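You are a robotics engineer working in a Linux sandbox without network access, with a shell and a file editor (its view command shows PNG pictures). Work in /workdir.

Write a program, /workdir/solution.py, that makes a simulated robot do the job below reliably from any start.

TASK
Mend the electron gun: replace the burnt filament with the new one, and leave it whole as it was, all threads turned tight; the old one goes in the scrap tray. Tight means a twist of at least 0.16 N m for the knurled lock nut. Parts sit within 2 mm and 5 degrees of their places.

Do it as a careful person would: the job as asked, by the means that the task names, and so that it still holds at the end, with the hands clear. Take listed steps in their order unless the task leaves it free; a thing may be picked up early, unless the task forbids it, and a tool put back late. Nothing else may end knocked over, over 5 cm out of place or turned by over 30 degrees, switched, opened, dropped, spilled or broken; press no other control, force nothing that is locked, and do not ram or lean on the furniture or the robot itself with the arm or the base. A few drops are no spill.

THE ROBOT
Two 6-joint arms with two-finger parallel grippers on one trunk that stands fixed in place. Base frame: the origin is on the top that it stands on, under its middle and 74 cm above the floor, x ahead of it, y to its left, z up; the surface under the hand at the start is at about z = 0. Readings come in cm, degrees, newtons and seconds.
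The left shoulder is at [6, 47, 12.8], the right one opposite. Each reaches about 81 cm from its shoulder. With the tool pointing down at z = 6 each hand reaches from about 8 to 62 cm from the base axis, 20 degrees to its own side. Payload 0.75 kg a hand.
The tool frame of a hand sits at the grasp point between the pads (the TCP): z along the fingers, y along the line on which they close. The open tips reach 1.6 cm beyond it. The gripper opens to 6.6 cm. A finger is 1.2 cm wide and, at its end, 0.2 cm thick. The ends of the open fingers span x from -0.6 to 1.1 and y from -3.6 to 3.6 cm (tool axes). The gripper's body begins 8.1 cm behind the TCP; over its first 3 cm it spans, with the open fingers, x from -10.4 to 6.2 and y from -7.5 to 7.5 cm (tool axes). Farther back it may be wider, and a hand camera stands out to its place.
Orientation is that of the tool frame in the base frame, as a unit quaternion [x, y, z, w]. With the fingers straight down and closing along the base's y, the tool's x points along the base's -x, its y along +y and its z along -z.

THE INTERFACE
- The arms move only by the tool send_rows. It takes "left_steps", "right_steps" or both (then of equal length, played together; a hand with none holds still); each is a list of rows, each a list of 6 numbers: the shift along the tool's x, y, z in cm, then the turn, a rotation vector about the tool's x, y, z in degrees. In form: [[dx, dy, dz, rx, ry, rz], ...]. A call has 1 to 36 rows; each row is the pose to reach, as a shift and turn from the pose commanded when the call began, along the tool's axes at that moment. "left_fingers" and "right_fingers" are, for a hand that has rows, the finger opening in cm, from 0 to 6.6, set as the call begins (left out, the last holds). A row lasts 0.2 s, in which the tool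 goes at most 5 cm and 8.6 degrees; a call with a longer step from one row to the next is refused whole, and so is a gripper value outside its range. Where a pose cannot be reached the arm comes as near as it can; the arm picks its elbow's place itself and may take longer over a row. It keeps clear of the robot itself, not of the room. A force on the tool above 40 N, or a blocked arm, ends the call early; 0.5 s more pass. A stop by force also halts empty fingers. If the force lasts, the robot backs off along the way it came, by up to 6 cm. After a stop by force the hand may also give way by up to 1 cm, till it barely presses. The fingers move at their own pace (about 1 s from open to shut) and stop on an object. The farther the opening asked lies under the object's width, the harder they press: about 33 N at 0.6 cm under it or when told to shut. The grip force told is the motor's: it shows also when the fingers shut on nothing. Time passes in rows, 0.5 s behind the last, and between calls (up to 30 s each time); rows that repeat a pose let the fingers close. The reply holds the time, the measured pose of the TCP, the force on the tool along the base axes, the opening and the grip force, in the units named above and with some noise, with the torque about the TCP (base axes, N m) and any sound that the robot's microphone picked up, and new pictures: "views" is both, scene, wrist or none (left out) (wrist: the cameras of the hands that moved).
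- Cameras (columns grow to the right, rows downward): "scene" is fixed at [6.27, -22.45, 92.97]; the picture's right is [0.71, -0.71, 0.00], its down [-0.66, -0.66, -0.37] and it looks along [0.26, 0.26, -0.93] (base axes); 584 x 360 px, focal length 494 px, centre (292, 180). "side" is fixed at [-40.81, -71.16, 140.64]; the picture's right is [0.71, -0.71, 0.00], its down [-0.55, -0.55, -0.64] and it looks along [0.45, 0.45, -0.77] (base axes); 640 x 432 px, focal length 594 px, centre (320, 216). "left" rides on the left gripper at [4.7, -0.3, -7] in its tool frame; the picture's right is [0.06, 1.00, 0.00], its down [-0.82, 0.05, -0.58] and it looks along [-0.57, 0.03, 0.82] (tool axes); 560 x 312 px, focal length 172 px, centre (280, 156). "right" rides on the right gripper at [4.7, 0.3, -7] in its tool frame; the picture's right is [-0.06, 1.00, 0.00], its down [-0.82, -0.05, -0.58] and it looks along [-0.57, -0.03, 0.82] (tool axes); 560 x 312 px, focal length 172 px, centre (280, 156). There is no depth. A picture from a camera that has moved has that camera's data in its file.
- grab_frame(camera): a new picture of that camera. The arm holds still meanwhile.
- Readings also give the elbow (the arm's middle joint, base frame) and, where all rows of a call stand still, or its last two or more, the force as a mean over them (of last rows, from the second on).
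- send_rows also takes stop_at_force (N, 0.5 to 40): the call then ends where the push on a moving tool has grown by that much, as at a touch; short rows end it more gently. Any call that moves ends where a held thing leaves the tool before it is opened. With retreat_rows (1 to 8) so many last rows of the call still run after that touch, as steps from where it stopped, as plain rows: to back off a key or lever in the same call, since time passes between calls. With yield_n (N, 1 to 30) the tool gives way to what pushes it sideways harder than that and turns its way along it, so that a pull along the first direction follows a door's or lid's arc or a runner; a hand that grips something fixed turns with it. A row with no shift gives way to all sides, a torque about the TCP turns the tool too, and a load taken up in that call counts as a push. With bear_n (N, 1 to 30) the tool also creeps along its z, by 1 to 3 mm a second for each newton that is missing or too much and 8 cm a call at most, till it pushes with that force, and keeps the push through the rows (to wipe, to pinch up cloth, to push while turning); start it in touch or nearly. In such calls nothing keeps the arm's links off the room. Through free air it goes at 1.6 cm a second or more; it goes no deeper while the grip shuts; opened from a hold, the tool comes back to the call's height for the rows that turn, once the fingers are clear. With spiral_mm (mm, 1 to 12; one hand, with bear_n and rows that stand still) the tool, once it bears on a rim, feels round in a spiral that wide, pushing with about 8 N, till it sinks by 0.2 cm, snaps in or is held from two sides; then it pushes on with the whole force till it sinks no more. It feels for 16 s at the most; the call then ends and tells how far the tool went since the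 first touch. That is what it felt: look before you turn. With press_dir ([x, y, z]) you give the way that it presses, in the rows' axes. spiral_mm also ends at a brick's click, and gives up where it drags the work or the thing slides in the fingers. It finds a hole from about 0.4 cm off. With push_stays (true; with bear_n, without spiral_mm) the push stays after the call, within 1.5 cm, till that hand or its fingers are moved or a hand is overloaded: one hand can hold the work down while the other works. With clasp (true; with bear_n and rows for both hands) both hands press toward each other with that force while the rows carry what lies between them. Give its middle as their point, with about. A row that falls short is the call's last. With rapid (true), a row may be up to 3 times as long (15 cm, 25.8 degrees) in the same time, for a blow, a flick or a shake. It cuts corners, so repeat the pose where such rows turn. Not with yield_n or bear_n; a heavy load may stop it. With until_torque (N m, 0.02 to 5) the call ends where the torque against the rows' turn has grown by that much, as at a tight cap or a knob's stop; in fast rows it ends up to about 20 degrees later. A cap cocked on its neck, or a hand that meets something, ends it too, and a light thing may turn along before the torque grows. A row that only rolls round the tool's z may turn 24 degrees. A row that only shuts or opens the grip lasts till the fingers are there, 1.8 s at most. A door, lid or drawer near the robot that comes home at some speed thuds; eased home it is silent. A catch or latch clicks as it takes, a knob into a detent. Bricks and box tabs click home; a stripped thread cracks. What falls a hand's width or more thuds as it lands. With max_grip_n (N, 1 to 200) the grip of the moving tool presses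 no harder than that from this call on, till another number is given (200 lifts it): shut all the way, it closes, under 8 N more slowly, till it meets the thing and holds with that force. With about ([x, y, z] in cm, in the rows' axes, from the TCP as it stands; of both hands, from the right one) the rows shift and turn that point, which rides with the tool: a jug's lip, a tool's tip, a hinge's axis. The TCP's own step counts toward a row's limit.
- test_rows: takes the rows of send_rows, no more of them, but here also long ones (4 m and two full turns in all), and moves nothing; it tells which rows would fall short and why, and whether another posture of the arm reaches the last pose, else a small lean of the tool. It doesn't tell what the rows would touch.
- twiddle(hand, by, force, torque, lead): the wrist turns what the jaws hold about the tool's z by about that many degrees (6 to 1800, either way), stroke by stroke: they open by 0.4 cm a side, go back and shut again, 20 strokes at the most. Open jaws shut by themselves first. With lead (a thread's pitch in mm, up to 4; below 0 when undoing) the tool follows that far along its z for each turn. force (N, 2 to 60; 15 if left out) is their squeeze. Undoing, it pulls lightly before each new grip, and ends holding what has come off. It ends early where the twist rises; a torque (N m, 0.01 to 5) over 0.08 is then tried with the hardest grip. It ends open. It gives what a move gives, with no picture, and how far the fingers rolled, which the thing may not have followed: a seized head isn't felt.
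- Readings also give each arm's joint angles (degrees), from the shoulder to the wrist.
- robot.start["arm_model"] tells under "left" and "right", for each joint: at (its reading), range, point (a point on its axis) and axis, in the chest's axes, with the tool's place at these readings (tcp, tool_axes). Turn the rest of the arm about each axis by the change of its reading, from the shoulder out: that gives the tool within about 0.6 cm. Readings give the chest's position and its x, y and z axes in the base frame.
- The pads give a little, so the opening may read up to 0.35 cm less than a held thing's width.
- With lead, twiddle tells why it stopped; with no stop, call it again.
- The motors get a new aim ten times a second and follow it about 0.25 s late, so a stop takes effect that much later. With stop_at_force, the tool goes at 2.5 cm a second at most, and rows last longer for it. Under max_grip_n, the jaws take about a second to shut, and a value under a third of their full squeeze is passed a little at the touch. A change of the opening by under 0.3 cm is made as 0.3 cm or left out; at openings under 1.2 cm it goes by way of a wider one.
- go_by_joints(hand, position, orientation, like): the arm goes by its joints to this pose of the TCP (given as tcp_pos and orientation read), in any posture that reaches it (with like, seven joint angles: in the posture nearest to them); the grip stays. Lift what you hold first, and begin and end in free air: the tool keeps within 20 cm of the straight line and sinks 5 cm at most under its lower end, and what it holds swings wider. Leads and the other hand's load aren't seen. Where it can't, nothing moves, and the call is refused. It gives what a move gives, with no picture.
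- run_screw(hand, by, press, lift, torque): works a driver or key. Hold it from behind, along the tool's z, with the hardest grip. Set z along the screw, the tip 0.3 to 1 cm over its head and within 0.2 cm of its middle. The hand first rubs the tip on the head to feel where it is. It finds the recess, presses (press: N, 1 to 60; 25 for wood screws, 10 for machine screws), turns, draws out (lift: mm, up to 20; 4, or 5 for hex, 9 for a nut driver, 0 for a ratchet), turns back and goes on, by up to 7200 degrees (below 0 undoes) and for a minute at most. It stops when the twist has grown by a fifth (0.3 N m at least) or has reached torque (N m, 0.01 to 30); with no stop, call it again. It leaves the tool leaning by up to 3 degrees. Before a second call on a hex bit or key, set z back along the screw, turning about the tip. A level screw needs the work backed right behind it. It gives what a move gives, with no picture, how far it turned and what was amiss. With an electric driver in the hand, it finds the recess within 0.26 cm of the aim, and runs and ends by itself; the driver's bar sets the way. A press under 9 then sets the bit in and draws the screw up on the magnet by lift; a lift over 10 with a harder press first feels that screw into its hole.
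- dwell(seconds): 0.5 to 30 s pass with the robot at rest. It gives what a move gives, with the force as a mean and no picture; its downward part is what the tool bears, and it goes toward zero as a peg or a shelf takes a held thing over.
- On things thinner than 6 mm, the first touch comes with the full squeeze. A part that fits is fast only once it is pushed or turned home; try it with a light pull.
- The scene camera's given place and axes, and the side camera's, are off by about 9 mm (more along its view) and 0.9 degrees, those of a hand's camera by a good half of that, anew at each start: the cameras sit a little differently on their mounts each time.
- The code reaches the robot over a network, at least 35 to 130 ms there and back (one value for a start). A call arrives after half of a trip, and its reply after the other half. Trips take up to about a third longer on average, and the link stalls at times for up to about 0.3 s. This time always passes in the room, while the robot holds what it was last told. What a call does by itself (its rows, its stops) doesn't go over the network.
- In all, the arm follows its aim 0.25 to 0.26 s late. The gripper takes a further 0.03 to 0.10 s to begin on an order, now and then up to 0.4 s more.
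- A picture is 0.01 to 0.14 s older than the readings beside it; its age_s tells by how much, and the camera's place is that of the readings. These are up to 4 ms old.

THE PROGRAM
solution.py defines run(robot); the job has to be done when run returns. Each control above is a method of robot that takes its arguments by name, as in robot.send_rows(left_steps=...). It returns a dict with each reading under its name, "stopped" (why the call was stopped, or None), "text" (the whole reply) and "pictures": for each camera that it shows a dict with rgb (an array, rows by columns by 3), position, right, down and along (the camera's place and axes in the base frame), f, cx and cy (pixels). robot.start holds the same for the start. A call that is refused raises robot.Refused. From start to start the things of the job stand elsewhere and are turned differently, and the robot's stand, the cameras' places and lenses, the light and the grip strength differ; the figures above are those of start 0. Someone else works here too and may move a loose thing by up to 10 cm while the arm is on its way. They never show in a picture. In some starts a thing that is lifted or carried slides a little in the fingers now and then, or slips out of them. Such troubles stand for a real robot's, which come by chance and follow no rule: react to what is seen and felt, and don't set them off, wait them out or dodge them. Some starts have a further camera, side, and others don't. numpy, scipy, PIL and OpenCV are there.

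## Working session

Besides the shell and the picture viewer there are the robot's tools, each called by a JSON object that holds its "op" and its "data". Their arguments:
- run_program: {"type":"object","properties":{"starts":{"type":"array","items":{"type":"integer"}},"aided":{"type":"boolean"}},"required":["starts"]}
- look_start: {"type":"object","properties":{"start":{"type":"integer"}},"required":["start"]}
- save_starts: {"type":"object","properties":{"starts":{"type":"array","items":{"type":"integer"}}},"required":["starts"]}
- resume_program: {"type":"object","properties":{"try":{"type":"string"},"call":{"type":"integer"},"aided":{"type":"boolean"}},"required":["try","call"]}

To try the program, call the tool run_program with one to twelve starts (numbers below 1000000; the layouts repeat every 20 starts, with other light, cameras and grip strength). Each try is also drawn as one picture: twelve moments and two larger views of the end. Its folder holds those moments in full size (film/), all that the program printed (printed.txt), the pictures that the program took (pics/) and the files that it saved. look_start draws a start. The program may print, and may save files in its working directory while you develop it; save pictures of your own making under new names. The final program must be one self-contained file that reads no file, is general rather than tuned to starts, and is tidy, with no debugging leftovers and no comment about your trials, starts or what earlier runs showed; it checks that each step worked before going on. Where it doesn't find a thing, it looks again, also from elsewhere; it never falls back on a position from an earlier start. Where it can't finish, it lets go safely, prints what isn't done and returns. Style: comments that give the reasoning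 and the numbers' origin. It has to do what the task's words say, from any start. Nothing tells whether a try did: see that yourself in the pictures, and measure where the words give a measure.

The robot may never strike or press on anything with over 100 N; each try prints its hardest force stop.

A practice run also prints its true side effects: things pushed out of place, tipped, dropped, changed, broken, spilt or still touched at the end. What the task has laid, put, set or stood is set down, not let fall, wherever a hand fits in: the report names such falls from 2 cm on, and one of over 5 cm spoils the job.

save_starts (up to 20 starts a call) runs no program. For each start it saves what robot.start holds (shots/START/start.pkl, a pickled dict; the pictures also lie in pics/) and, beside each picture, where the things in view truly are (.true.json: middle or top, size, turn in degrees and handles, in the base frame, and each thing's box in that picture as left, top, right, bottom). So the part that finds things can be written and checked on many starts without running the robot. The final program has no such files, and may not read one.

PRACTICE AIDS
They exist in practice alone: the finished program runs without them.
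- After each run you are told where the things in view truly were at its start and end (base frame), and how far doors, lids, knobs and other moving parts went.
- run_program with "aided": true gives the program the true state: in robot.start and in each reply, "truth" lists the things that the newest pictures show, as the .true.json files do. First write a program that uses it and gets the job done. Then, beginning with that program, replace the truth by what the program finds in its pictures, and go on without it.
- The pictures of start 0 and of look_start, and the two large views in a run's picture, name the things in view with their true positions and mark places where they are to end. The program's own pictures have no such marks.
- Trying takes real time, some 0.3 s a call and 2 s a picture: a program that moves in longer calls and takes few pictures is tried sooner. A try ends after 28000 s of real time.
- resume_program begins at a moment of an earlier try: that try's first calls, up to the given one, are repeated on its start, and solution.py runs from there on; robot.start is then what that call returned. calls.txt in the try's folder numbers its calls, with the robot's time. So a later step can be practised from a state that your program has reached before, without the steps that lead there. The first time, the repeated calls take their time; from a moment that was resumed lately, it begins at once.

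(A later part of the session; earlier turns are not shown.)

```bash
cd /workdir/dev; sed -n 1,430p h_job.py
```

```text
# ------------------------------------------------------------------ the job

TURNS, THREAD = 4, 0.4  # the nut's travel on its thread, in turns and in cm
SWING = 135             # the wrist turns this far either way; after 270 degrees a new grip centres the hand anew
CAPTURE = 0.07          # a bore finds what it goes over from this far off
PITCH = (-35, 50)       # pitched farther, the gripper's body would come down on the mat
OBLIQUE = 0.3           # a part whose axis points along the fingers' line by more than this turns as they shut
# What each part goes over.
UNDER = {NEW: POST, PAIR: NEW, COLLAR: NEW, SPACER: COLLAR, GRID_CAP: PAIR, NUT: GRID_CAP, DUST_CAP: GRID_CAP}
# Where they wait, ahead of the gun and aside: the first ones farthest, so that none is carried over another.
PARKING = {DUST_CAP: (-6, 23), NUT: (3, 23), GRID_CAP: (-6, 13), PAIR: (3, 13)}


def next_offset(caught):
    """Where to aim, relative to the sighted place, after a part has caught at these offsets."""
    spots = 0.025 * (np.indices((29, 29)).reshape(2, -1).T - 14)

    def near(offset, reach):
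        return np.exp(-((spots - offset) ** 2).sum(1) / (2 * reach ** 2))

    odds = near(0, 0.1)         # the sighting errs by about 1 mm
    for offset in caught:
        odds = odds * (1 - 0.65 * near(offset, CAPTURE))
    return max(spots, key=lambda spot: odds @ near(spot, CAPTURE))


def settled(fit, z):
    """A pose that is nearly upright at the height z, made exactly so: glare puts fits up to 3 mm off in height."""
    if fit.tilt < 8 and abs(fit.p[2] - z) < 0.35:
        return Fit(at(fit.p, z), turn(UP * fit.yaw), fit.swell)
    return fit


def leaning(part, axis):
    """How far a part leans away from the hand's camera, in degrees; its axis is given in the tool's frame."""
    return wrap(np.degrees(np.arctan2(-axis[0], -axis[2])), 180 if part is SPACER else 360)


def askew(part, fit, R):
    """A cost: a leaning part is best taken along the line that it fell about, so that a pitch rights it."""
    axis = fit.R[:, 2] @ R
    lean = leaning(part, axis)
    if abs(axis[1]) > OBLIQUE:
        return 4 + max(0, fit.tilt - PITCH[1]) / 10     # it has to be set down and taken once more
    return 40 * axis[1] ** 2 + abs(lean - np.clip(lean, *PITCH)) / 10 - axis[0] * (fit.tilt < TOPPLED)


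class Job:
    def __init__(self, robot):
        self.robot = robot
        self.right, self.left = Arm(robot, "right"), Arm(robot, "left")
        self.room = self.survey = None
        self.held = None        # (arm, part, its pose in the tool's frame)
        self.sound = None       # the part that was last seen to sit right on the gun
        self.apart = False      # whether the spacer has come off the collar
        self.resting = set()
        self.misses = []        # the places and headings at which the fingers have missed a part
        self.drift = np.zeros(2)    # how far the dust cap has ended from where it was aimed

    # -------------------------------------------------------------- getting about

    def holds(self, arm):
        return self.held is not None and self.held[0] is arm

    def rise(self, arm, z):
        """Up to a height; where the arm's reach or the camera's pole is in the way, aslant."""
        p, R = arm.pose
        outward = at(p, 0) * max(0, 12 / np.linalg.norm(p[:2]) - 1) * 2
        if z > p[2]:
            arm.move(arm.reachable(at(p + outward, z), R))

    def straighten(self, arm):
        """A pitched hand sweeps a wide cone as it turns, so it is set upright first."""
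        p, R = arm.pose
        if pitched(R):
            R = upright(heading(R))
            arm.move(arm.reachable(p, R), R)

    def rest(self, arm):
        """Send an arm to its own side, out of the other's way and out of the scene camera's."""
        if arm not in self.resting:
            if arm.pose[0][2] < 16:
                self.rise(arm, 17)
            self.straighten(arm)
            arm.move([22, -38 * arm.sign, 25], upright(0))
            self.resting.add(arm)

    def use(self, arm):
        self.rest(self.left if arm is self.right else self.right)
        self.resting.discard(arm)

    def travel(self, arm, p, R, fingers=None):
        """Go to a pose, no higher than it takes to pass over the gun and the loose things."""
        self.use(arm)
        here = arm.pose[0]
        far = np.linalg.norm((p - here)[:2]) > 9
        hanging = TIP
        if self.holds(arm):
            hanging, fingers = self.held[1].grip + self.held[1].foot, None

        def level(point):
            return self.room.ground(point) + hanging + (1.7 if far else 1.0)

        turns = abs(wrap(heading(R) - heading(arm.pose[1]))) > 20
        if far or turns or self.room.from_gun(np.linspace(here, p, 30)).min() < 10:
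            if here[2] < level(here) - 0.4:
                self.rise(arm, level(here))
            if far or turns:
                self.straighten(arm)
            carry = upright(heading(R)) if pitched(R) and (far or turns) else R
            if far or turns or p[2] < level(p) - 0.4:
                arm.move(arm.reachable(at(p, max(p[2], level(p))), carry), carry, fingers, step=2.2, level=level)
        if np.linalg.norm(p - arm.pose[0]) > 0.5 or not (far or turns) or pitched(R):
            arm.move(p, R, fingers)

    def look_from(self, arm, p, R):
        """A picture from a pose, or from as near it as the arm reaches."""
        self.travel(arm, arm.reachable(p, R), R, OPEN)
        return self.look(arm)

    def arm_for(self, xy, liked=None):
        """The liked arm if the place is well within its reach, else the nearer one."""
        def distance(arm):
            return np.linalg.norm(xy[:2] - arm.points[1, :2])

        return liked if liked and distance(liked) < 55 else min((self.right, self.left), key=distance)

    def best_turn(self, arm, point, opening, cost=lambda R: 0.0, pitches=(0,)):
        """The tool axes R that have most room at point(R), show most and cost least."""
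        options = []
        for yaw, pitch in itertools.product(range(-180, 180, 10), pitches):
            R = upright(yaw, pitch)
            p = point(R)
            q = arm.solve(p, R, arm.zero)
            if q is not None and abs(q[5]) < 160:
                hidden = self.room.hides(p[:2], p + R @ arm.mount[0])
                crowding = self.room.crowding(p, R, opening) * (5 if pitch else 1)
                options.append((crowding + 3 * hidden + cost(R) + (yaw / 300) ** 2, yaw, pitch))
        if not options:
            raise Unreachable(f"the {arm.side} arm cannot reach {np.round(point(DOWN), 1)}")
        return upright(*min(options)[1:])

    # -------------------------------------------------------------- calibration

    def find_gun(self):
        xy = find_dust_cap(self.scene())
        if xy is None and "side" in self.robot.start["pictures"]:
            xy = find_dust_cap(View(self.robot.grab_frame(camera="side")["pictures"]["side"]))
        for x, y in itertools.product((25, 15), (-8, 5)):
            if xy is None:
                self.use(self.right)
                self.right.move([x, y, 25], upright(0))
                xy = find_dust_cap(self.right.look())
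        if xy is None:
            raise Trouble("the gun was not found")
        return xy

    def calibrate(self):
        """Find the gun, and learn from it where the hands and their cameras truly are."""
        self.room = None
        self.survey = survey = Survey(self.find_gun())
        # Shifts from the gun's foot, and turns about z, y and x. The turns tell the camera's
        # mount from the joints; the first poses stay high, as the arm may still be 2 cm off.
        poses = [((-1, 0, 19), 0, 0, 0), ((-2, 0, 15), 0, 0, 0), ((0, 0, 13.5), 60, 0, 0),
                 ((0, 0, 13), 125, 0, 0), ((0, 0, 14), 30, 0, -15), ((0, 0, 13), -85, 0, 0),
                 ((-1, 0, 15), 0, 15, 0), ((-3, 0, 14), 0, -15, 0), ((-1, -9, 13), 0, 0, 0),
                 ((-3, -11, 8), 0, 0, 0), ((-3, -10, 15), 0, 0, 0), ((2, 0, 13), 0, 0, 0)]
        for arm in (self.left, self.right):
            self.use(arm)
            arm.offset, arm.mount_error, arm.base = np.zeros(6), np.zeros(6), np.zeros(3)
            views = []
            for shift, yaw, pitch, roll in poses:
                R = turn(UP * yaw * arm.sign) @ turn([0, pitch, 0]) @ turn([roll * arm.sign, 0, 0]) @ DOWN
                p = at(survey.xy, 0) + np.multiply(shift, [1, arm.sign, 1])
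                if arm.solve(p, R) is None:
                    continue
                arm.move(p, R, fingers=OPEN)
                views.append(arm.look())
                survey.use(views[::-1])
            if not survey.sound(arm):
                raise Trouble(f"the {arm.side} hand's pictures do not fit the gun's plate")
            for view in survey.own(arm):
                survey.match_cap(view)
            survey.fit()
        # A light touch on the dust cap tells the height of the fingertips. It may shift the cap,
        # so it comes after all the pictures. The pictures tell that height to 4 mm.
        touch = at(survey.xy, CAP_TOP + TIP)
        for arm in (self.right, self.left):
            self.use(arm)
            arm.move(touch + UP * 3, upright(0), fingers=2.0)
            for _ in range(3):
                arm.approach(touch, upright(0), above=1.3, tries=1)
                borne = arm.lower(touch[2] - 0.8)
                note('touch', arm.pose[0] - touch, borne, trail(arm, touch[2]))  #D
                if borne and arm.pose[0][2] < touch[2] + 0.5:
                    survey.touches.append((arm, arm.q.copy()))
                    break
            arm.move(touch + UP * 3, fingers=OPEN)
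        survey.fit()
        misses = survey.fit()  #D
        for arm in (self.right, self.left):  #D
            note('calib', arm.side, len(survey.sights), len(survey.caps), np.median(misses), misses.max(), survey.xy, survey.cap, survey.yaw, arm.offset, arm.mount_error, arm.base)  #D
        self.room = Room(self.scene(), survey.xy, survey.yaw)

    # -------------------------------------------------------------- looking

    def scene(self):
        for arm in (self.right, self.left):
            self.rest(arm)
        tag('scene')  #D
        view = View(self.robot.grab_frame(camera="scene")["pictures"]["scene"])
        if self.room:
            view.place -= self.room.scene_error
        return view

    def look(self, arm):
        view = arm.look()
        solids = [(GUN_RADIUS, PLATE_TOP, NUT.seat - 0.2), (2.1, PLATE_TOP, POST_TOP - 0.05)]
        if GRID_CAP in self.room.stack:
            solids.append((GRID_CAP.radius - 0.15, GRID_CAP.seat, GRID_CAP.seat + GRID_CAP.face - 0.1))
        view.blocks.append((Fit(at(self.room.gun, 0)), solids))
        return view

    def on_gun(self, part, arm):
        """Look at the gun's top; the part's pose if it lies there, straight or not."""
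        views, above = [], self.room.top + TIP + 1.0
        poses = [(-0.5, above, 0), (4.0, above, 0)]
        if part.foot:
            # The white disc shows against the white post only from low down, where it stands out over its rim.
            poses.insert(0, (-7.5, POST_TOP, 60 * arm.sign))
        for ahead, z, yaw in poses:
            R = upright(yaw)
            tag('gun ' + part.name)  #D
            views.append(self.look_from(arm, at(self.room.gun, z) - ahead * R[:, 0], R))
        floors = np.array([0, 0.6]) + part.seat - part.foot
        fit = locate(part, views, self.room.gun, floors, 0.6)
        note('on gun?', part.name, fit.p - at(self.room.gun, part.seat), fit.tilt, fit.yaw, fit.support, has_colour(part, views, fit), locate.log)  #D
        if fit.support < 0.55:
            other = likeliest(part, views, tumbled(part, views, self.room.gun, floors[1:], 1.5), NUT.seat - 1)
            note('  tumbled', other and (other.p - at(self.room.gun, part.seat), other.tilt, other.support))  #D
            fit = other if other and other.support > max(0.55, fit.support + 0.1) else fit
        if fit.support < 0.4 or not has_colour(part, views, fit):
            return None
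        if part in self.room.fallen and mistaken(part, views, fit, part.seat):
            return None
        self.room.stack[part] = part.span(fit)[1]
        self.room.places.pop(part, None)
        return right_end(part, views, fit) if part in self.room.fallen else fit

    def examine(self, arm, part, xy):
        """Look closely at a place; the part's pose and the pictures if it lies there."""
        room, views = self.room, []
        R = self.best_turn(arm, lambda R: at(xy, 6.5), OPEN)
        for ahead, aside in ((3, -4), (3, 4), (-0.5, 0)):
            p = at(xy, 0) + R @ [-ahead, aside, 0]
            p[2] = max(room.ground(p) + TIP + 1.0, 8.5 if part in room.fallen else 6.5)     # on its side it is higher
            for higher in (0, 3, 6):
                if aside == 0 or room.crowding(arm.reachable(p + UP * higher, R), R, OPEN) < 1:
                    tag('examine ' + part.name)  #D
                    views.append(self.look_from(arm, p + UP * higher, R))
                    break
        fit = room.identify(part, views, xy)
        note('examined', part.name, xy, room.log, fit and 'p %s t%.0f y%.0f s%.2f e%d' % (fit.p.round(2), fit.tilt, fit.yaw, fit.support, fit.evidence))  #D
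        return fit and (fit, views)

    def vantages(self):
        """Pictures of the whole bench: from the scene camera, then from both hands."""
        yield self.scene()
        for arm in (self.right, self.left):
            for x, y, yaw in ((-6, -7, 0), (5, -14, 60), (2, -4, 120)):
                tag('vantage')  #D
                with contextlib.suppress(Unreachable):
                    yield self.look_from(arm, at(self.room.gun + [x, y * arm.sign], 20), upright(yaw * arm.sign))

    def candidates(self, part):
        places = self.room.places
        if part in places:
            yield places.pop(part)
        for view in self.vantages():
            yield from [xy for xy in self.room.sightings(view, part)
                        if all(np.linalg.norm(xy - other) > 2.5 for other in places.values())][:3]

    def pieces(self, part):
        return (SPACER, COLLAR) if part is PAIR and self.apart else (part,)

    def miss(self, part):
        """A part was not found, so it may be on the gun after all, or the collar and spacer are not as thought."""
        room = self.room
        if part in RINGS:
            for piece in self.pieces(PAIR):
                room.stack.pop(piece, None)
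                room.places.pop(piece, None)
            part, self.apart = PAIR, not self.apart
        for piece in self.pieces(part):
            room.stack.setdefault(piece, max(room.top, piece.seat + piece.height))
            room.fallen.add(piece)

    def find(self, part, liked):
        """Search the bench for a part; gives the arm that is to take it, its pose and its pictures."""
        tried = []
        for xy in self.candidates(part):
            arm = self.arm_for(xy, liked)
            if any(np.linalg.norm(xy - other) < 1.2 for other in tried):
                continue
            tried.append(xy)
            try:
                found = self.examine(arm, part, xy)
            except Trouble:     # a place that the hand cannot get to must not end the search
                self.rise(arm, 14)
                continue
            if found:
                self.room.places[part] = part.middle(found[0])[:2]
                self.room.stack.pop(part, None)
                return (arm, *found)
        self.miss(part)
        raise Trouble(f"the {part.name} was not found")

    # -------------------------------------------------------------- taking

    def grasp(self, arm, part, fit, R):
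        """Shut the fingers on a part, after a last look that it is still there."""
        opening, goal = part.width + 1.4, part.grip_point(fit, R)
        bite = TIP - part.grip + part.face      # how far the fingertips pass the part's face
        self.travel(arm, at(goal, part.span(fit)[1] + TIP + 0.8), R, opening)
        tag('pre ' + part.name)  #D
        view = self.look(arm)
        before = fit.p  #D
        fit = best(part.fit([view], fit, [0.5, 0.5, 0.02, 0.5, 0.5, 5 * part.foot, 0.3], guess=guess)
                   for guess in (fit, part.slide(view, fit, 0.7)))
        note('pre', part.name, fit.p - before, fit.yaw, fit.support, 'yaw %.0f' % heading(R), pitched(R))  #D
        if fit.support < 0.35:
            raise Trouble(f"the {part.name} is no longer where it was")
        goal = part.grip_point(fit, R)
        arm.approach(goal + UP * bite, R, within=0.05, tries=3)
        for _ in range(3):
            if arm.pose[0][2] > goal[2] + 0.15 and not arm.presses():
                arm.shift(UP * (goal[2] - arm.pose[0][2]))
        miss = arm.pose[0] - goal  #D
        # The fingers may also meet a toppled grid cap at its flange, which is 4.5 mm wider.
        least, most = part.width, part.width + 0.3 * (fit.tilt > 8)
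        if abs(fit.R[:, 2] @ R[:, 1]) > OBLIQUE:
            least, most = part.face, most + 0.4
        if arm.pose[0][2] > goal[2] + 0.4 or not arm.shut(least, most):
            note('missed', miss, arm.width)  #D
            raise Trouble(f"the fingers missed the {part.name}")
        tag('shut ' + part.name)  #D
        view = self.look(arm)
        # The pads have centred the part between them; its height is still known.
        aside = (part.middle(fit) - view.tcp) @ view.tool[:, 1]
        start = Fit(fit.p - aside * view.tool[:, 1], fit.R, fit.swell)
        fit = part.fit([view], start, [0.2, 0.1, 0.02, 0.5, 1.0, 5 * part.foot, 0.3], view.tool)
        self.held = arm, part, fit.within(view.tcp, view.tool)
        note('gripped', part.name, 'miss', miss, 'w', arm.width, 'in hand', self.held[2].p, angles(self.held[2].R @ DOWN), fit.swell, fit.support)  #D

    def lift(self, arm, z):
        """Straight up to a height, slowly enough not to drag along what the part sat on."""
        p, R = arm.pose
        if z > p[2]:
            arm.move(arm.reachable(at(p, z), R), R, step=0.5)

    def check_hold(self, view):
        """Measure anew how the part lies in the fingers, as it may have slid."""
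        arm, part, hold = self.held
        before = hold.carried(view.tcp, view.tool)
        fit = part.fit([view], before, [0.2, 0.1, 0.02, 0.3, 0.7, 5 * part.foot, 0.3], view.tool)
        if fit.support < 0.75 * hold.support or np.linalg.norm(fit.p - before.p) > 0.06:
            note('SLID?', (fit.p - before.p) @ view.tool, fit.support, hold.support)  #D
            guesses = [part.slide(view, before.moved(np.r_[0, 0, z, 0, tilt, 0, 0], view.tool), 0.6)
                       for z in (0, 0.4) for tilt in (0, -10, 10)]
            fit = best(part.fit([view], before, [0.4, 0.1, 0.4, 1, 8, 8 * part.foot, 0.12], view.tool, guess)
                       for guess in guesses)
        view.blocks.append((fit, [(part.radius + 0.35, -0.1, part.height)]))
        hold = fit.within(view.tcp, view.tool)
        note('hold', hold.p, angles(hold.R @ DOWN), hold.swell, hold.support)  #D
        self.held = arm, part, hold
        # The collar makes up over an eighth of what shows; without it, the pads sink in a little more.
        if part is PAIR and cover(PAIR, view, fit, COLLAR.colour) < (0.12 if arm.width < arm.gripped - 0.08 else 0.05):
            self.held = (arm, SPACER, Fit(hold.place(UP * COLLAR.face), hold.R, hold.swell, hold.support))
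            self.apart = True
            self.lose(COLLAR, arm.pose[0][:2], over_gun=True)
            raise Trouble("the collar has fallen out from under its spacer")
        return hold

    def lose(self, part, xy, over_gun):
        """Note that a part has fallen near xy; if that may be over the gun, all that is on it is in doubt."""
        self.room.places[part] = xy
        self.room.fallen.add(part)
        if over_gun:
            self.room.stack.setdefault(part, self.room.top + part.height + part.foot)
            self.sound = None

    def take_off(self, arm, part, fit):
        """Lift a part off the gun."""
        # The nut is taken with the wrist wound up for a whole stroke.
        R = upright(heading(arm.pose[1]) - SWING - arm.wound if part is NUT else 0)
        if fit.tilt > 8:
            R = self.best_turn(arm, lambda R: part.grip_point(fit, R), part.width, lambda R: askew(part, fit, R))
        self.grasp(arm, part, settled(fit, part.seat), R)
        if part is NUT and (fit.tilt < 8 or not arm.tug()):
            self.unscrew()
        del self.room.stack[part]
        self.sound, low = None, part.span(fit)[0]
        self.lift(arm, arm.pose[0][2] + max(self.room.top - low, 0) + 1.0)

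    def fetch(self, part, liked):
        """Find a part on the bench and lift it."""
        arm, fit, views = self.find(part, liked)
        fit = settled(settled(fit, part.foot), PLATE_TOP + part.foot)
        opening, middle, clutter = part.width + 1.4, part.middle(fit), Clutter()
        for view in views:
            clutter.add(view, middle + 1.1 * (fit.place(part.hull) - middle))
        # Points in the two fingers, 5 mm and 2 cm behind their tips.
        fingers = np.array([(x, side * (opening / 2 + y * (0.2 + 0.37 * h)), TIP - h)
                            for x in (-0.7, 0, 0.7) for y in (0, 1.2) for h in (0.5, 2) for side in (-1, 1)])

        def cost(R):
            points = part.grip_point(fit, R) + fingers @ R.T
            on_plate = np.any((self.room.from_plate(points) < 0.15) & (points[:, 2] < PLATE_TOP + 0.4))
            missed = sum(np.linalg.norm(p - middle) < 2 and abs(wrap(yaw - heading(R), 180)) < 25
                         for p, yaw in self.misses)
            return 10 * clutter.share(points) + 20 * (on_plate + missed) + askew(part, fit, R)

        # A part on its head needs the hand's whole range of pitch to get onto its side.
        pitches = (0, PITCH[0]) if fit.tilt > 110 and part is not OLD else (0,)
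        R = self.best_turn(arm, lambda R: part.grip_point(fit, R), opening, cost, pitches)
        self.misses.append((middle, heading(R)))
        self.grasp(arm, part, fit, R)
        self.misses.clear()
```

```bash
cd /workdir/dev; sed -n 430,819p h_job.py; cat k_run.py; cat log.py y_dbg.py
```

```text
        self.misses.clear()
        del self.room.places[part]
        self.lift(arm, arm.pose[0][2] + 2.5)

    def take(self, part, liked):
        """Get a part into a hand, from the gun or from wherever it lies."""
        if self.held and self.held[1] is not part:
            self.park()
        if self.held is None and part in self.room.stack:
            arm = liked or self.right
            fit = self.on_gun(part, arm)
            if fit is None:
                self.room.fallen.add(part)
            else:
                self.take_off(arm, part, fit)
        if self.held is None:
            self.fetch(part, liked)

    def obtain(self, part, liked):
        """Get a part into a hand the right way up. Setting it down with the hand pitched rights it."""
        for _ in range(6):
            self.take(part, liked)
            # A filament rests at a slant on its pins and its rim, and is put in with the hand pitched.
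            axis = self.held[2].R[:, 2]
            if abs(axis[1]) < 0.17 and abs(leaning(part, axis)) < (FALLEN + 8 if part.foot else 10):
                return
            self.park()
        raise Trouble(f"the {part.name} does not stand up")

    # -------------------------------------------------------------- setting down

    def release(self):
        arm, part, hold = self.held
        arm.relax()
        arm.fingers(arm.width + 1.1)
        self.held = None
        self.lift(arm, part.span(hold.carried(*arm.pose))[1] + TIP + 1.0)

    def set_down(self, xy, floor, R):
        """Set the held part down with the hand turned as R."""
        arm, part, hold = self.held
        self.travel(arm, at(xy, floor + part.foot + part.grip + 3), R)
        tag('down ' + part.name)  #D
        hold = self.check_hold(self.look(arm))
        fit = hold.carried(np.zeros(3), R)
        if fit.tilt < 8:
            R = turn(np.degrees(np.cross(fit.R[:, 2], UP))) @ R     # the part is to stand upright
            fit = hold.carried(np.zeros(3), R)
        # What comes down first is the part or a corner of the fingertips.
        p = at(xy - part.middle(fit)[:2], floor - min(part.span(fit)[0], TIP * R[2, 2] - 0.6 * abs(R[2, 0])))
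        arm.approach(p, R, above=1.0, tries=1)
        for _ in range(2):
            borne = arm.lower(p[2] - 0.8)
            note('set', part.name, fit.tilt, borne, arm.pose[0] - p, trail(arm, p[2]))  #D
            if arm.pose[0][2] < p[2] + 0.6:
                break
        else:
            raise Trouble(f"something is in the way of the {part.name}")
        self.room.places[part] = part.middle(hold.carried(*arm.pose))[:2]
        self.room.stack.pop(part, None)
        self.room.fallen = self.room.fallen - {part} if fit.tilt < 8 else self.room.fallen | {part}
        self.release()

    def free_spot(self, arm, part, pitch=0.0):
        """Look for bare mat beside the gun, with room for a hand of that pitch; gives the place and the hand's turn."""
        room = self.room
        ahead, aside = PARKING.get(part, (-2, 18))
        spots = [np.array([x, y]) for x in np.arange(-12, 9.5, 1.5) for y in np.arange(13, 34, 1.5)]
        spots = np.array(sorted(spots, key=lambda spot: np.linalg.norm(spot - [ahead, aside])))
        around = np.vstack([circle(int(6 * r)) * r * [0.8, 1, 1] for r in np.arange(0.5, 5, 0.6)]) + UP
        turns = [upright(yaw, pitch) for yaw in ((0, 45, -45, 90, -90, 135, -135) if abs(pitch) > 15 else (0,))]
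        clutter = Clutter()
        for xy in sorted(room.gun + spots * [1, -arm.sign], key=lambda xy: room.read(room.to_thing, xy)[0] < 4):
            points = at(xy - [0.5, 0], 0) + around
            if any(np.linalg.norm(xy - other) < 7.4 for other in room.places.values()) or clutter.share(points) > 0.015:
                continue
            for R in turns:
                p = at(xy, part.grip)
                if room.crowding(p, R, OPEN) > 0 or arm.solve(p, R, arm.zero) is None:
                    continue
                tag('park ' + part.name)  #D
                view = self.look_from(arm, at(xy + [3, 7 * arm.sign], 14), upright(0))
                if self.holds(arm):
                    self.check_hold(view)
                clutter.add(view)
                note('park', xy, heading(R), pitch, view.shows(points).mean(), clutter.share(points))  #D
                if clutter.share(points) <= 0.015:
                    return xy, R
                break
        raise Trouble(f"there is no free place for the {part.name}")

    def park(self, spot=None):
        """Stand the held part on the mat beside the gun, as nearly upright as the hand's pitch allows."""
        arm, part, hold = self.held
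        lean = leaning(part, hold.R[:, 2])
        # No pitch helps with a part that hangs on its head or obliquely; it is taken anew where there is room.
        helps = 8 < abs(lean) < 160 and abs(hold.R[1, 2]) < OBLIQUE and part is not OLD
        pitch = np.clip(lean, *PITCH) if helps else 0
        xy, R = spot if spot and pitch == 0 else self.free_spot(arm, part, pitch)
        self.set_down(xy, 0, R)

    def put_on(self, under):
        """Lower the held part into its place; `under` is what it goes onto."""
        arm, part, hold = self.held
        gun, seat = self.room.gun, part.seat + (THREAD if part is NUT else 0)
        clear = self.room.top + part.foot + 1.2
        target = Fit(at(gun, POST_TOP if under is POST else under.seat), turn(UP * (self.survey.yaw + 90)))

        def over(yaw, past=0):
            # The tool's pose that holds the part upright and turned to yaw, over its place or past it.
            R = turn(UP * yaw) @ hold.R.T
            return at(gun, clear) - R @ hold.p - past * unit(R[:, 0] * [1, 1, 0]), R

        def strain(yaw):
            p, R = over(yaw)
            q = arm.solve(p, R)
            if q is None or abs(q[5]) > 166:
                return np.inf
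            return abs(wrap(heading(R) - 25 * arm.sign)) / 90 + max(0, 50 - q[2]) / 10

        # A filament's pins fit either way round; the other parts fit at any turn.
        yaw = min(target.yaw, target.yaw + 180, key=strain) if part.foot else -heading(hold.R.T)
        caught = []
        for _ in range(9):
            # One picture shows both the part and its place, so the camera's own error drops out.
            tag('sight ' + part.name)  #D
            view = self.look_from(arm, *over(yaw, 4))
            hold = self.check_hold(view)
            seen = getattr(under, "plain", under).fit([view], target, [0.15, 0.15, 0.02, 0, 0, 1.0, 0.3])
            note('target', seen.p - at(gun, target.p[2]), seen.yaw, seen.support)  #D
            if part in (GRID_CAP, NUT) and seen.support < 0.35 and self.sound is not under:
                raise Trouble(f"the {under.name} has to be seen to first")
            xy = gun - self.drift if part is DUST_CAP else seen.p[:2] if seen.support > 0.55 else gun
            R, offset = over(yaw)[1], next_offset(caught)
            p = at(xy + offset, seat) - R @ hold.p
            self.travel(arm, p + UP * (clear - seat), R)
            miss = arm.approach(p + UP * (part.mouth - seat), R, above=max(0.3, self.room.top - 0.4 - part.mouth) + 0.5)
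            borne = arm.lower(p[2] - 0.3)
            note('lowered', part.name, 'off', offset, 'miss', miss[:2], arm.tries, borne, arm.pose[0] - p, 'yaw %.0f' % heading(R))  #D
            note('      ', trail(arm, p[2]))  #D
            # Well inside its guide, a part is let go; drawn back, it could take along what is under it.
            if arm.pose[0][2] - p[2] < (0.25 if part is NUT else 0.55 * (part.mouth - seat)):
                self.room.stack[part] = seat + part.height
                return
            caught.append(offset + miss[:2])
            self.sound = None
            self.lift(arm, p[2] + clear - seat)
        self.park()     # taking it anew also measures it anew
        raise Trouble(f"the {part.name} does not go into its place")

    # -------------------------------------------------------------- the nut

    def regrip(self, arm, wound):
        """Take the nut anew with the wrist wound that far. The other joints keep their aims."""
        arm.fingers(OPEN)
        low = NUT.seat + THREAD / 2 + NUT.grip - arm.pose[0][2]
        if abs(low) > 0.3:
            arm.shift(UP * 0.7 * low)
        arm.roll(wound - arm.wound, 20)
        if not arm.shut(NUT.width, NUT.width):
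            raise Dropped("the fingers lost the lock nut")
        note('regrip', arm.pose[0] - at(self.room.gun, 0), arm.width, arm.force)  #D

    def unscrew(self):
        """Turn the held nut to the left till a light pull lifts it."""
        arm = self.held[0]
        arm.relax()
        for stroke in range(10):
            arm.roll(SWING - arm.wound, 7 if stroke == 0 else 12)
            p = arm.pose[0]  #D
            free = arm.tug()
            note('unscrew', stroke, p - at(self.room.gun, 0), np.array(arm.log))  #D
            if free:
                return
            self.regrip(arm, -SWING)
        raise Trouble("the lock nut does not come off")

    def nudge_grid_cap(self, arm, R):
        """Push the grid cap into the nut's middle along the line of the fingers. False if it was there.

        The arm cannot be set finer than half a millimetre, but the fingers can. So the hand stands
        still, 2.5 mm to one side, and the nearer finger comes in till the cap is in the middle.
        """
        p = at(self.room.gun, GRID_CAP.seat + GRID_CAP.face - 0.45 + TIP)
        arm.move(p + UP * 1.5, R, fingers=OPEN)
        gap, pushed = 0.03, False       # the pad's place is known to about this much
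        for _ in range(16):
            tag('centre')  #D
            view = self.look(arm)
            nut, cap = (part.fit([view], Fit(at(p, part.seat)), [0.3, 0.3, 0.05, 0, 0, 0, 0.3])
                        .within(view.tcp, view.tool).p[1] for part in (NUT, GRID_CAP))
            side = np.sign(cap - nut)
            note('  centre %.0f' % heading(R), 'hand', 10 * nut, 'z', view.tcp[2] - p[2], 'cap', 10 * (cap - nut), gap)  #D
            if abs(cap - nut) < 0.015:
                break
            if side * nut < 0.1 or abs(view.tcp[2] - p[2]) > 0.3:
                arm.approach(p - 0.25 * side * R[:, 1], R, within=0.1, tries=3)
                arm.relax()
                gap = 0.03
                continue
            arm.fingers(GRID_CAP.width + 2 * (side * nut + gap))
            arm.fingers(OPEN)
            gap, pushed = gap - 0.025, True
        return pushed

    def centre_grid_cap(self):
        """Let go of the nut, centre the grid cap in it, and take the nut again."""
        arm = self.held[0]
        self.release()
        for count, yaw in enumerate((90, 0, 90, 0)):
            if not self.nudge_grid_cap(arm, upright(yaw)) and count:
                break
        self.grasp(arm, NUT, Fit(at(self.room.gun, NUT.seat)), upright(heading(arm.pose[1]) + SWING - arm.wound))

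    def screw_down(self, by):
        """Turn the held nut to the right, by that much at most. True if it got tight.

        The wrist's friction shows in the torque, so the twist is what it has beyond that of the
        free run. The twist is over 0.2 N m in the last ten degrees, where the wrist creeps; then
        the nut stops hard. The turn ends at 0.38 N m, well before the fingers slip.
        """
        arm = self.held[0]
        friction, turned, creep, loaded = [0.14], 0.0, 0, 0
        arm.relax()
        trace = []  #D
        while turned < by - 3 or creep:
            if arm.wound < (-SWING - 25 if creep else -SWING + 5):
                self.regrip(arm, SWING)
            before = arm.wound
            if creep:
                arm.roll(-0.7, 1)
            elif arm.roll(-min(105, SWING + arm.wound, by - turned), 3, until_torque=0.18):
                friction.append(arm.torque[2])
            else:
                creep = 20
            turned += before - arm.wound
            twist = arm.torque[2] - np.median(friction)
            trace.append('%.0f/%.2f' % (turned, twist))  #D
            loaded += twist > 0.18
            creep = max(creep - 1, 4 * (twist > 0.18))
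            if twist > 0.38 or loaded > 30:
                note('tight', np.median(friction), *trace)  #D
                return True
        note('not tight', np.median(friction), *trace)  #D
        return False

    def tighten(self):
        """Run the held nut down to its seat.

        The grid cap has half a millimetre of play in the nut. If it touches the nut's lip, the
        nut runs on past its seat and at last drags the cap and the filament round. So the cap is
        centred before the last stroke, and that stroke is taken back if it finds no seat.
        """
        if self.screw_down(TURNS * 360 - 170):
            raise Trouble("the lock nut jams on its thread")
        for _ in range(6):
            self.centre_grid_cap()
            if self.screw_down(2 * SWING - 10):
                return
            self.held[0].roll(2 * SWING - 10, 12)
        if not self.screw_down(TURNS * 360):
            raise Trouble("the lock nut does not get tight")

    # -------------------------------------------------------------- the steps

    def remove(self, part):
        """Take a part off the gun, or from where it fell, and stand it on the mat."""
        room = self.room
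        for _ in range(10):
            piece = next((piece for piece in self.pieces(part) if piece in room.stack or piece in room.fallen), None)
            if self.held:
                self.park()
            elif piece is None:
                return
            else:
                # The place is found first, so that the part can be carried straight there, and low.
                spot = None if piece in room.fallen else self.free_spot(self.right, piece)
                self.take(piece, self.right)
                self.park(spot if self.holds(self.right) else None)
        raise Trouble(f"the {part.name} does not stand up")

    def discard(self):
        """Set the burnt filament down in the scrap tray."""
        xy = next((xy for xy in map(find_tray, self.vantages()) if xy is not None), None)
        if xy is None:
            raise Trouble("the scrap tray was not found")
        self.room.tray = xy
        self.take(OLD, self.arm_for(xy))
        arm = self.held[0]
        for _ in range(5):
            R = self.best_turn(arm, lambda R: at(xy, TRAY_FLOOR + PIN + OLD.grip), 4)
            tag('tray')  #D
            view = self.look_from(arm, at(xy, 15) - R[:, 0] * 1.5, R)
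            before, xy = xy, find_tray(view)
            note('tray', before, xy)  #D
            if xy is None:
                break
            if self.held is None:
                if np.linalg.norm(xy - self.room.places[OLD]) < 3:
                    return
                raise Trouble("the burnt filament is not in the scrap tray")
            if np.linalg.norm(xy - before) < 2:
                self.set_down(xy, TRAY_FLOOR, R)
        raise Trouble("the scrap tray is no longer where it was")

    def sits(self, part, arm):
        """Look whether a part sits right on the gun; its pose if it does."""
        fit = self.on_gun(part, arm)
        if fit is None and part.foot:       # one camera may be blinded by the white parts
            fit = self.on_gun(part, self.left if arm is self.right else self.right)
        T(self, part)  #D
        if fit is None or fit.tilt > 5 or abs(fit.p[2] - part.seat) > 0.25 or self.room.from_gun(fit.p) > 0.4:
            return None
        self.sound = part
        self.room.fallen.discard(part)
        return fit

    def mount(self, part):
        """Put a part on the gun, and see that it sits right."""
        room, under = self.room, UNDER[part]
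        if part is PAIR and self.apart:
            self.mount(SPACER)
            room.stack[PAIR] = max(room.stack.pop(piece) for piece in self.pieces(PAIR))
            self.apart, self.sound = False, PAIR
        if self.held and self.held[1] is not part:
            self.park()
        if self.sound is part or (not self.held and part in room.stack and part not in (NUT, DUST_CAP)
                                  and self.sits(part, self.right)):
            return
        # A mishap may have upset what lies under it. Under the dust cap, the nut holds all fast.
        if self.sound is not under and part not in (NEW, DUST_CAP):
            if self.held or part in room.stack:
                self.remove(part)
            self.mount(under)
        self.obtain(part, None if part is NEW else self.right)
        arm = self.held[0]
        self.put_on(under)
        self.sound = None
        if part is NUT:
            self.tighten()
        self.release()
        fit = self.sits(part, arm)
        if fit is None:
            raise Trouble(f"the {part.name} does not sit right")
        # The nut centres what is under it, but the dust cap has 3 mm of play. The look errs by 0.6 mm.
        if part is DUST_CAP and room.from_gun(fit.p) > 0.13:
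            self.drift += 0.6 * np.clip(fit.p[:2] - room.gun, -0.2, 0.2)
            self.sound = None
            raise Trouble("the dust cap sits off the middle")

    def recover(self, trouble):
        """After a failed step: let go of what is lost or fast, and get the hands clear."""
        if self.held:
            arm, part, _ = self.held
            room, apart = self.room, self.room.from_gun(arm.pose[0])
            if isinstance(trouble, Dropped):
                self.held = None
                self.lose(part, arm.pose[0][:2], over_gun=apart < 9)    # the hand has gone on a little since
            elif apart < 5 and part is NUT and not arm.tug():
                room.stack.setdefault(part, NUT.seat + THREAD + NUT.height)
                self.release()
        for arm in (self.right, self.left):
            if arm not in self.resting:
                if not self.holds(arm):
                    arm.fingers(max(arm.width + 1.1, 4.0))
                self.lift(arm, arm.pose[0][2] + 3 * (self.room is None or self.room.from_gun(arm.pose[0]) < 5))
                self.rise(arm, 8 if self.holds(arm) else 14)

    def persist(self, step, *arguments):
        """Try a step up to ten times. Each try begins with a look, so it copes with moved things."""
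        failure = None
        for _ in range(10):
            try:
                if failure:
                    self.recover(failure)
                return step(*arguments)
            except Trouble as trouble:
                print(f"Hitch: {trouble}.")
                note('HITCH', trouble)  #D
                failure = trouble
        raise failure

    def withdraw(self, trouble):
        """Stand what is held on the mat, and take the hands away."""
        for step in (lambda: self.recover(trouble), lambda: self.held and self.park(),
                     lambda: self.rest(self.right), lambda: self.rest(self.left)):
            try:
                step()
            except Trouble as more:
                print(f"Hitch: {more}.")


def run(robot):
    robot = Logged(robot)  #D
    job = Job(robot)
    # The gun comes apart from the top down, and goes together in the reverse order.
    steps = [("measure the gun's place", job.calibrate)]
    steps += [(f"take off the {part.name}", job.remove, part) for part in (DUST_CAP, NUT, GRID_CAP, PAIR)]
    steps += [("put the burnt filament in the scrap tray", job.discard)]
    steps += [(f"fit the {part.name}", job.mount, part) for part in (NEW, PAIR, GRID_CAP, NUT, DUST_CAP)]
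    for count, (_, step, *arguments) in enumerate(steps):
        try:
            note('==', steps[count][0])  #D
            job.persist(step, *arguments)
        except Trouble as trouble:
            job.withdraw(trouble)
            print(f"Stopped, as {trouble}. Not done: {'; '.join(name for name, *_ in steps[count:])}.")
            return
    job.withdraw(None)
    robot.grab_frame(camera='scene')  #D
    print("The gun is mended.")
import pickle, time as _time
class Logged:
    def __init__(s, robot):
        s._r=robot; s.start=robot.start; s.Refused=robot.Refused; s.f=open('log.pkl','wb'); s.g=open('snap.pkl','wb'); s.n=0; s.tag=''; s.truth={}
        pickle.dump(('start',{},robot.start,''),s.f); s.f.flush()
    def __getattr__(s,name):
        fn=getattr(s._r,name)
        def call(**kw):
            pickle.dump((s.n,s.snap()),s.g); s.g.flush()
            rep=fn(**kw); s.n+=1
            if name=='grab_frame': s.truth={t['name']:t for t in rep.get('truth',[])}
            pickle.dump((name,kw,rep,s.tag),s.f); s.f.flush()
            return rep
        return call
def load_log(path):
    out=[]
    with open(path,'rb') as f:
        while True:
            try: out.append(pickle.load(f))
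            except EOFError: return out

ROBOT=[None]; _old_init=Job.__init__
def _init(s,robot): ROBOT[0]=robot; ROBOT.append(s); _old_init(s,robot)
Job.__init__=_init
def _f(a):
    if isinstance(a,(float,np.floating)): return '%.2f'%a
    if isinstance(a,np.ndarray): return '['+' '.join('%.2f'%v for v in a.ravel())+']'
    return str(a)
_NF=open('notes.txt','w')
def note(*a):
    print('%d:'%ROBOT[0].n,*map(_f,a),file=_NF,flush=True)
    if a[0]=='calib':
        j=ROBOT[1]; pickle.dump(dict(xy=j.survey.xy,yaw=j.survey.yaw,arms={A.side:(A.offset,A.mount_error,A.base) for A in(j.left,j.right)}),open('state.pkl','wb'))
def trail(arm,z): return ' '.join('%.2f/%.2f/%.1f'%(a-z,b,c) for a,b,c in arm.log)
def tag(t): ROBOT[0].tag=t
def T(job,part):
    out=['%s %s y%s t%s;'%(t['name'].split()[-1],t['centre'],t.get('yaw'),t.get('tilt')) for t in ROBOT[0].truth.values() if t['name'].split()[-1] in('cap','nut','collar','spacer','filament') and (part is None or abs(t['centre'][2])>4)]
    if out: note('  T',*out)

def _snap():
    if len(ROBOT)<2 or not hasattr(ROBOT[1],'resting'): return None
    j=ROBOT[1]; d={k:v for k,v in j.__dict__.items() if k not in('robot','survey')}
    import io; b=io.BytesIO(); P=pickle.Pickler(b)
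    def pid(o):
        if isinstance(o,Part): return ('part',o.name)
        if isinstance(o,Logged): return ('robot',)
        if isinstance(o,(Arm,Room,Fit)): return None
    names={id(v):k for k,v in globals().items() if isinstance(v,Shape)}
    def enc(o):
        if id(o) in names: return ('$g',names[id(o)])
        if isinstance(o,Arm): return ('$a',o.side)
        if isinstance(o,Fit): return ('$f',o.__dict__)
        if isinstance(o,Room): return ('$r',{k:(v.astype('f2') if k=='to_paper' else enc(v)) for k,v in o.__dict__.items()})
        if isinstance(o,dict): return ('$d',[(enc(k),enc(v)) for k,v in o.items()])
        if isinstance(o,(list,set,tuple)): return ('$'+type(o).__name__,[enc(v) for v in o])
        return ('$',o)
    return dict(job=enc(d),arms={A.side:{k:v for k,v in A.__dict__.items() if k not in('robot','reply')} for A in(j.left,j.right)},sv=j.survey and (j.survey.xy,j.survey.yaw))
Logged.snap=staticmethod(_snap)
def resume(robot,run,n,root=None):
    snaps=load_log(f'/workdir/runs/{run}/snap.pkl'); st=[s for k,s in snaps if k==n][0]
    now=robot.start; robot.start=pickle.load(open(f'/workdir/runs/{root or run}/log.pkl','rb'))[2]
    j=Job(robot); robot.n=n
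    for A in (j.left,j.right): A.__dict__.update(st['arms'][A.side])
    def dec(o):
        t,v=o
        if t=='$g': return globals()[v]
        if t=='$a': return getattr(j,v)
        if t=='$f': f=Fit.__new__(Fit); f.__dict__.update(v); return f
        if t=='$r': r=Room.__new__(Room); r.__dict__.update({k:(x.astype(float) if k=='to_paper' else dec(x)) for k,x in v.items()}); return r
        if t=='$d': return {dec(k):dec(x) for k,x in v}
        if t=='$': return v
        return dict(list=list,set=set,tuple=tuple)[t[1:]](dec(x) for x in v)
    j.__dict__.update(dec(st['job'])); j.survey=Survey(st['sv'][0]); j.survey.yaw=st['sv'][1]
    return j

def capoff(view,nut):
    n,c=(P.fit([view],Fit(at(nut.p,P.seat)),[0.3,0.3,0.05,0,0,0,0.3]).within(view.tcp,view.tool).p for P in (NUT,GRID_CAP))
    return 10*(c-n)[:2]
```

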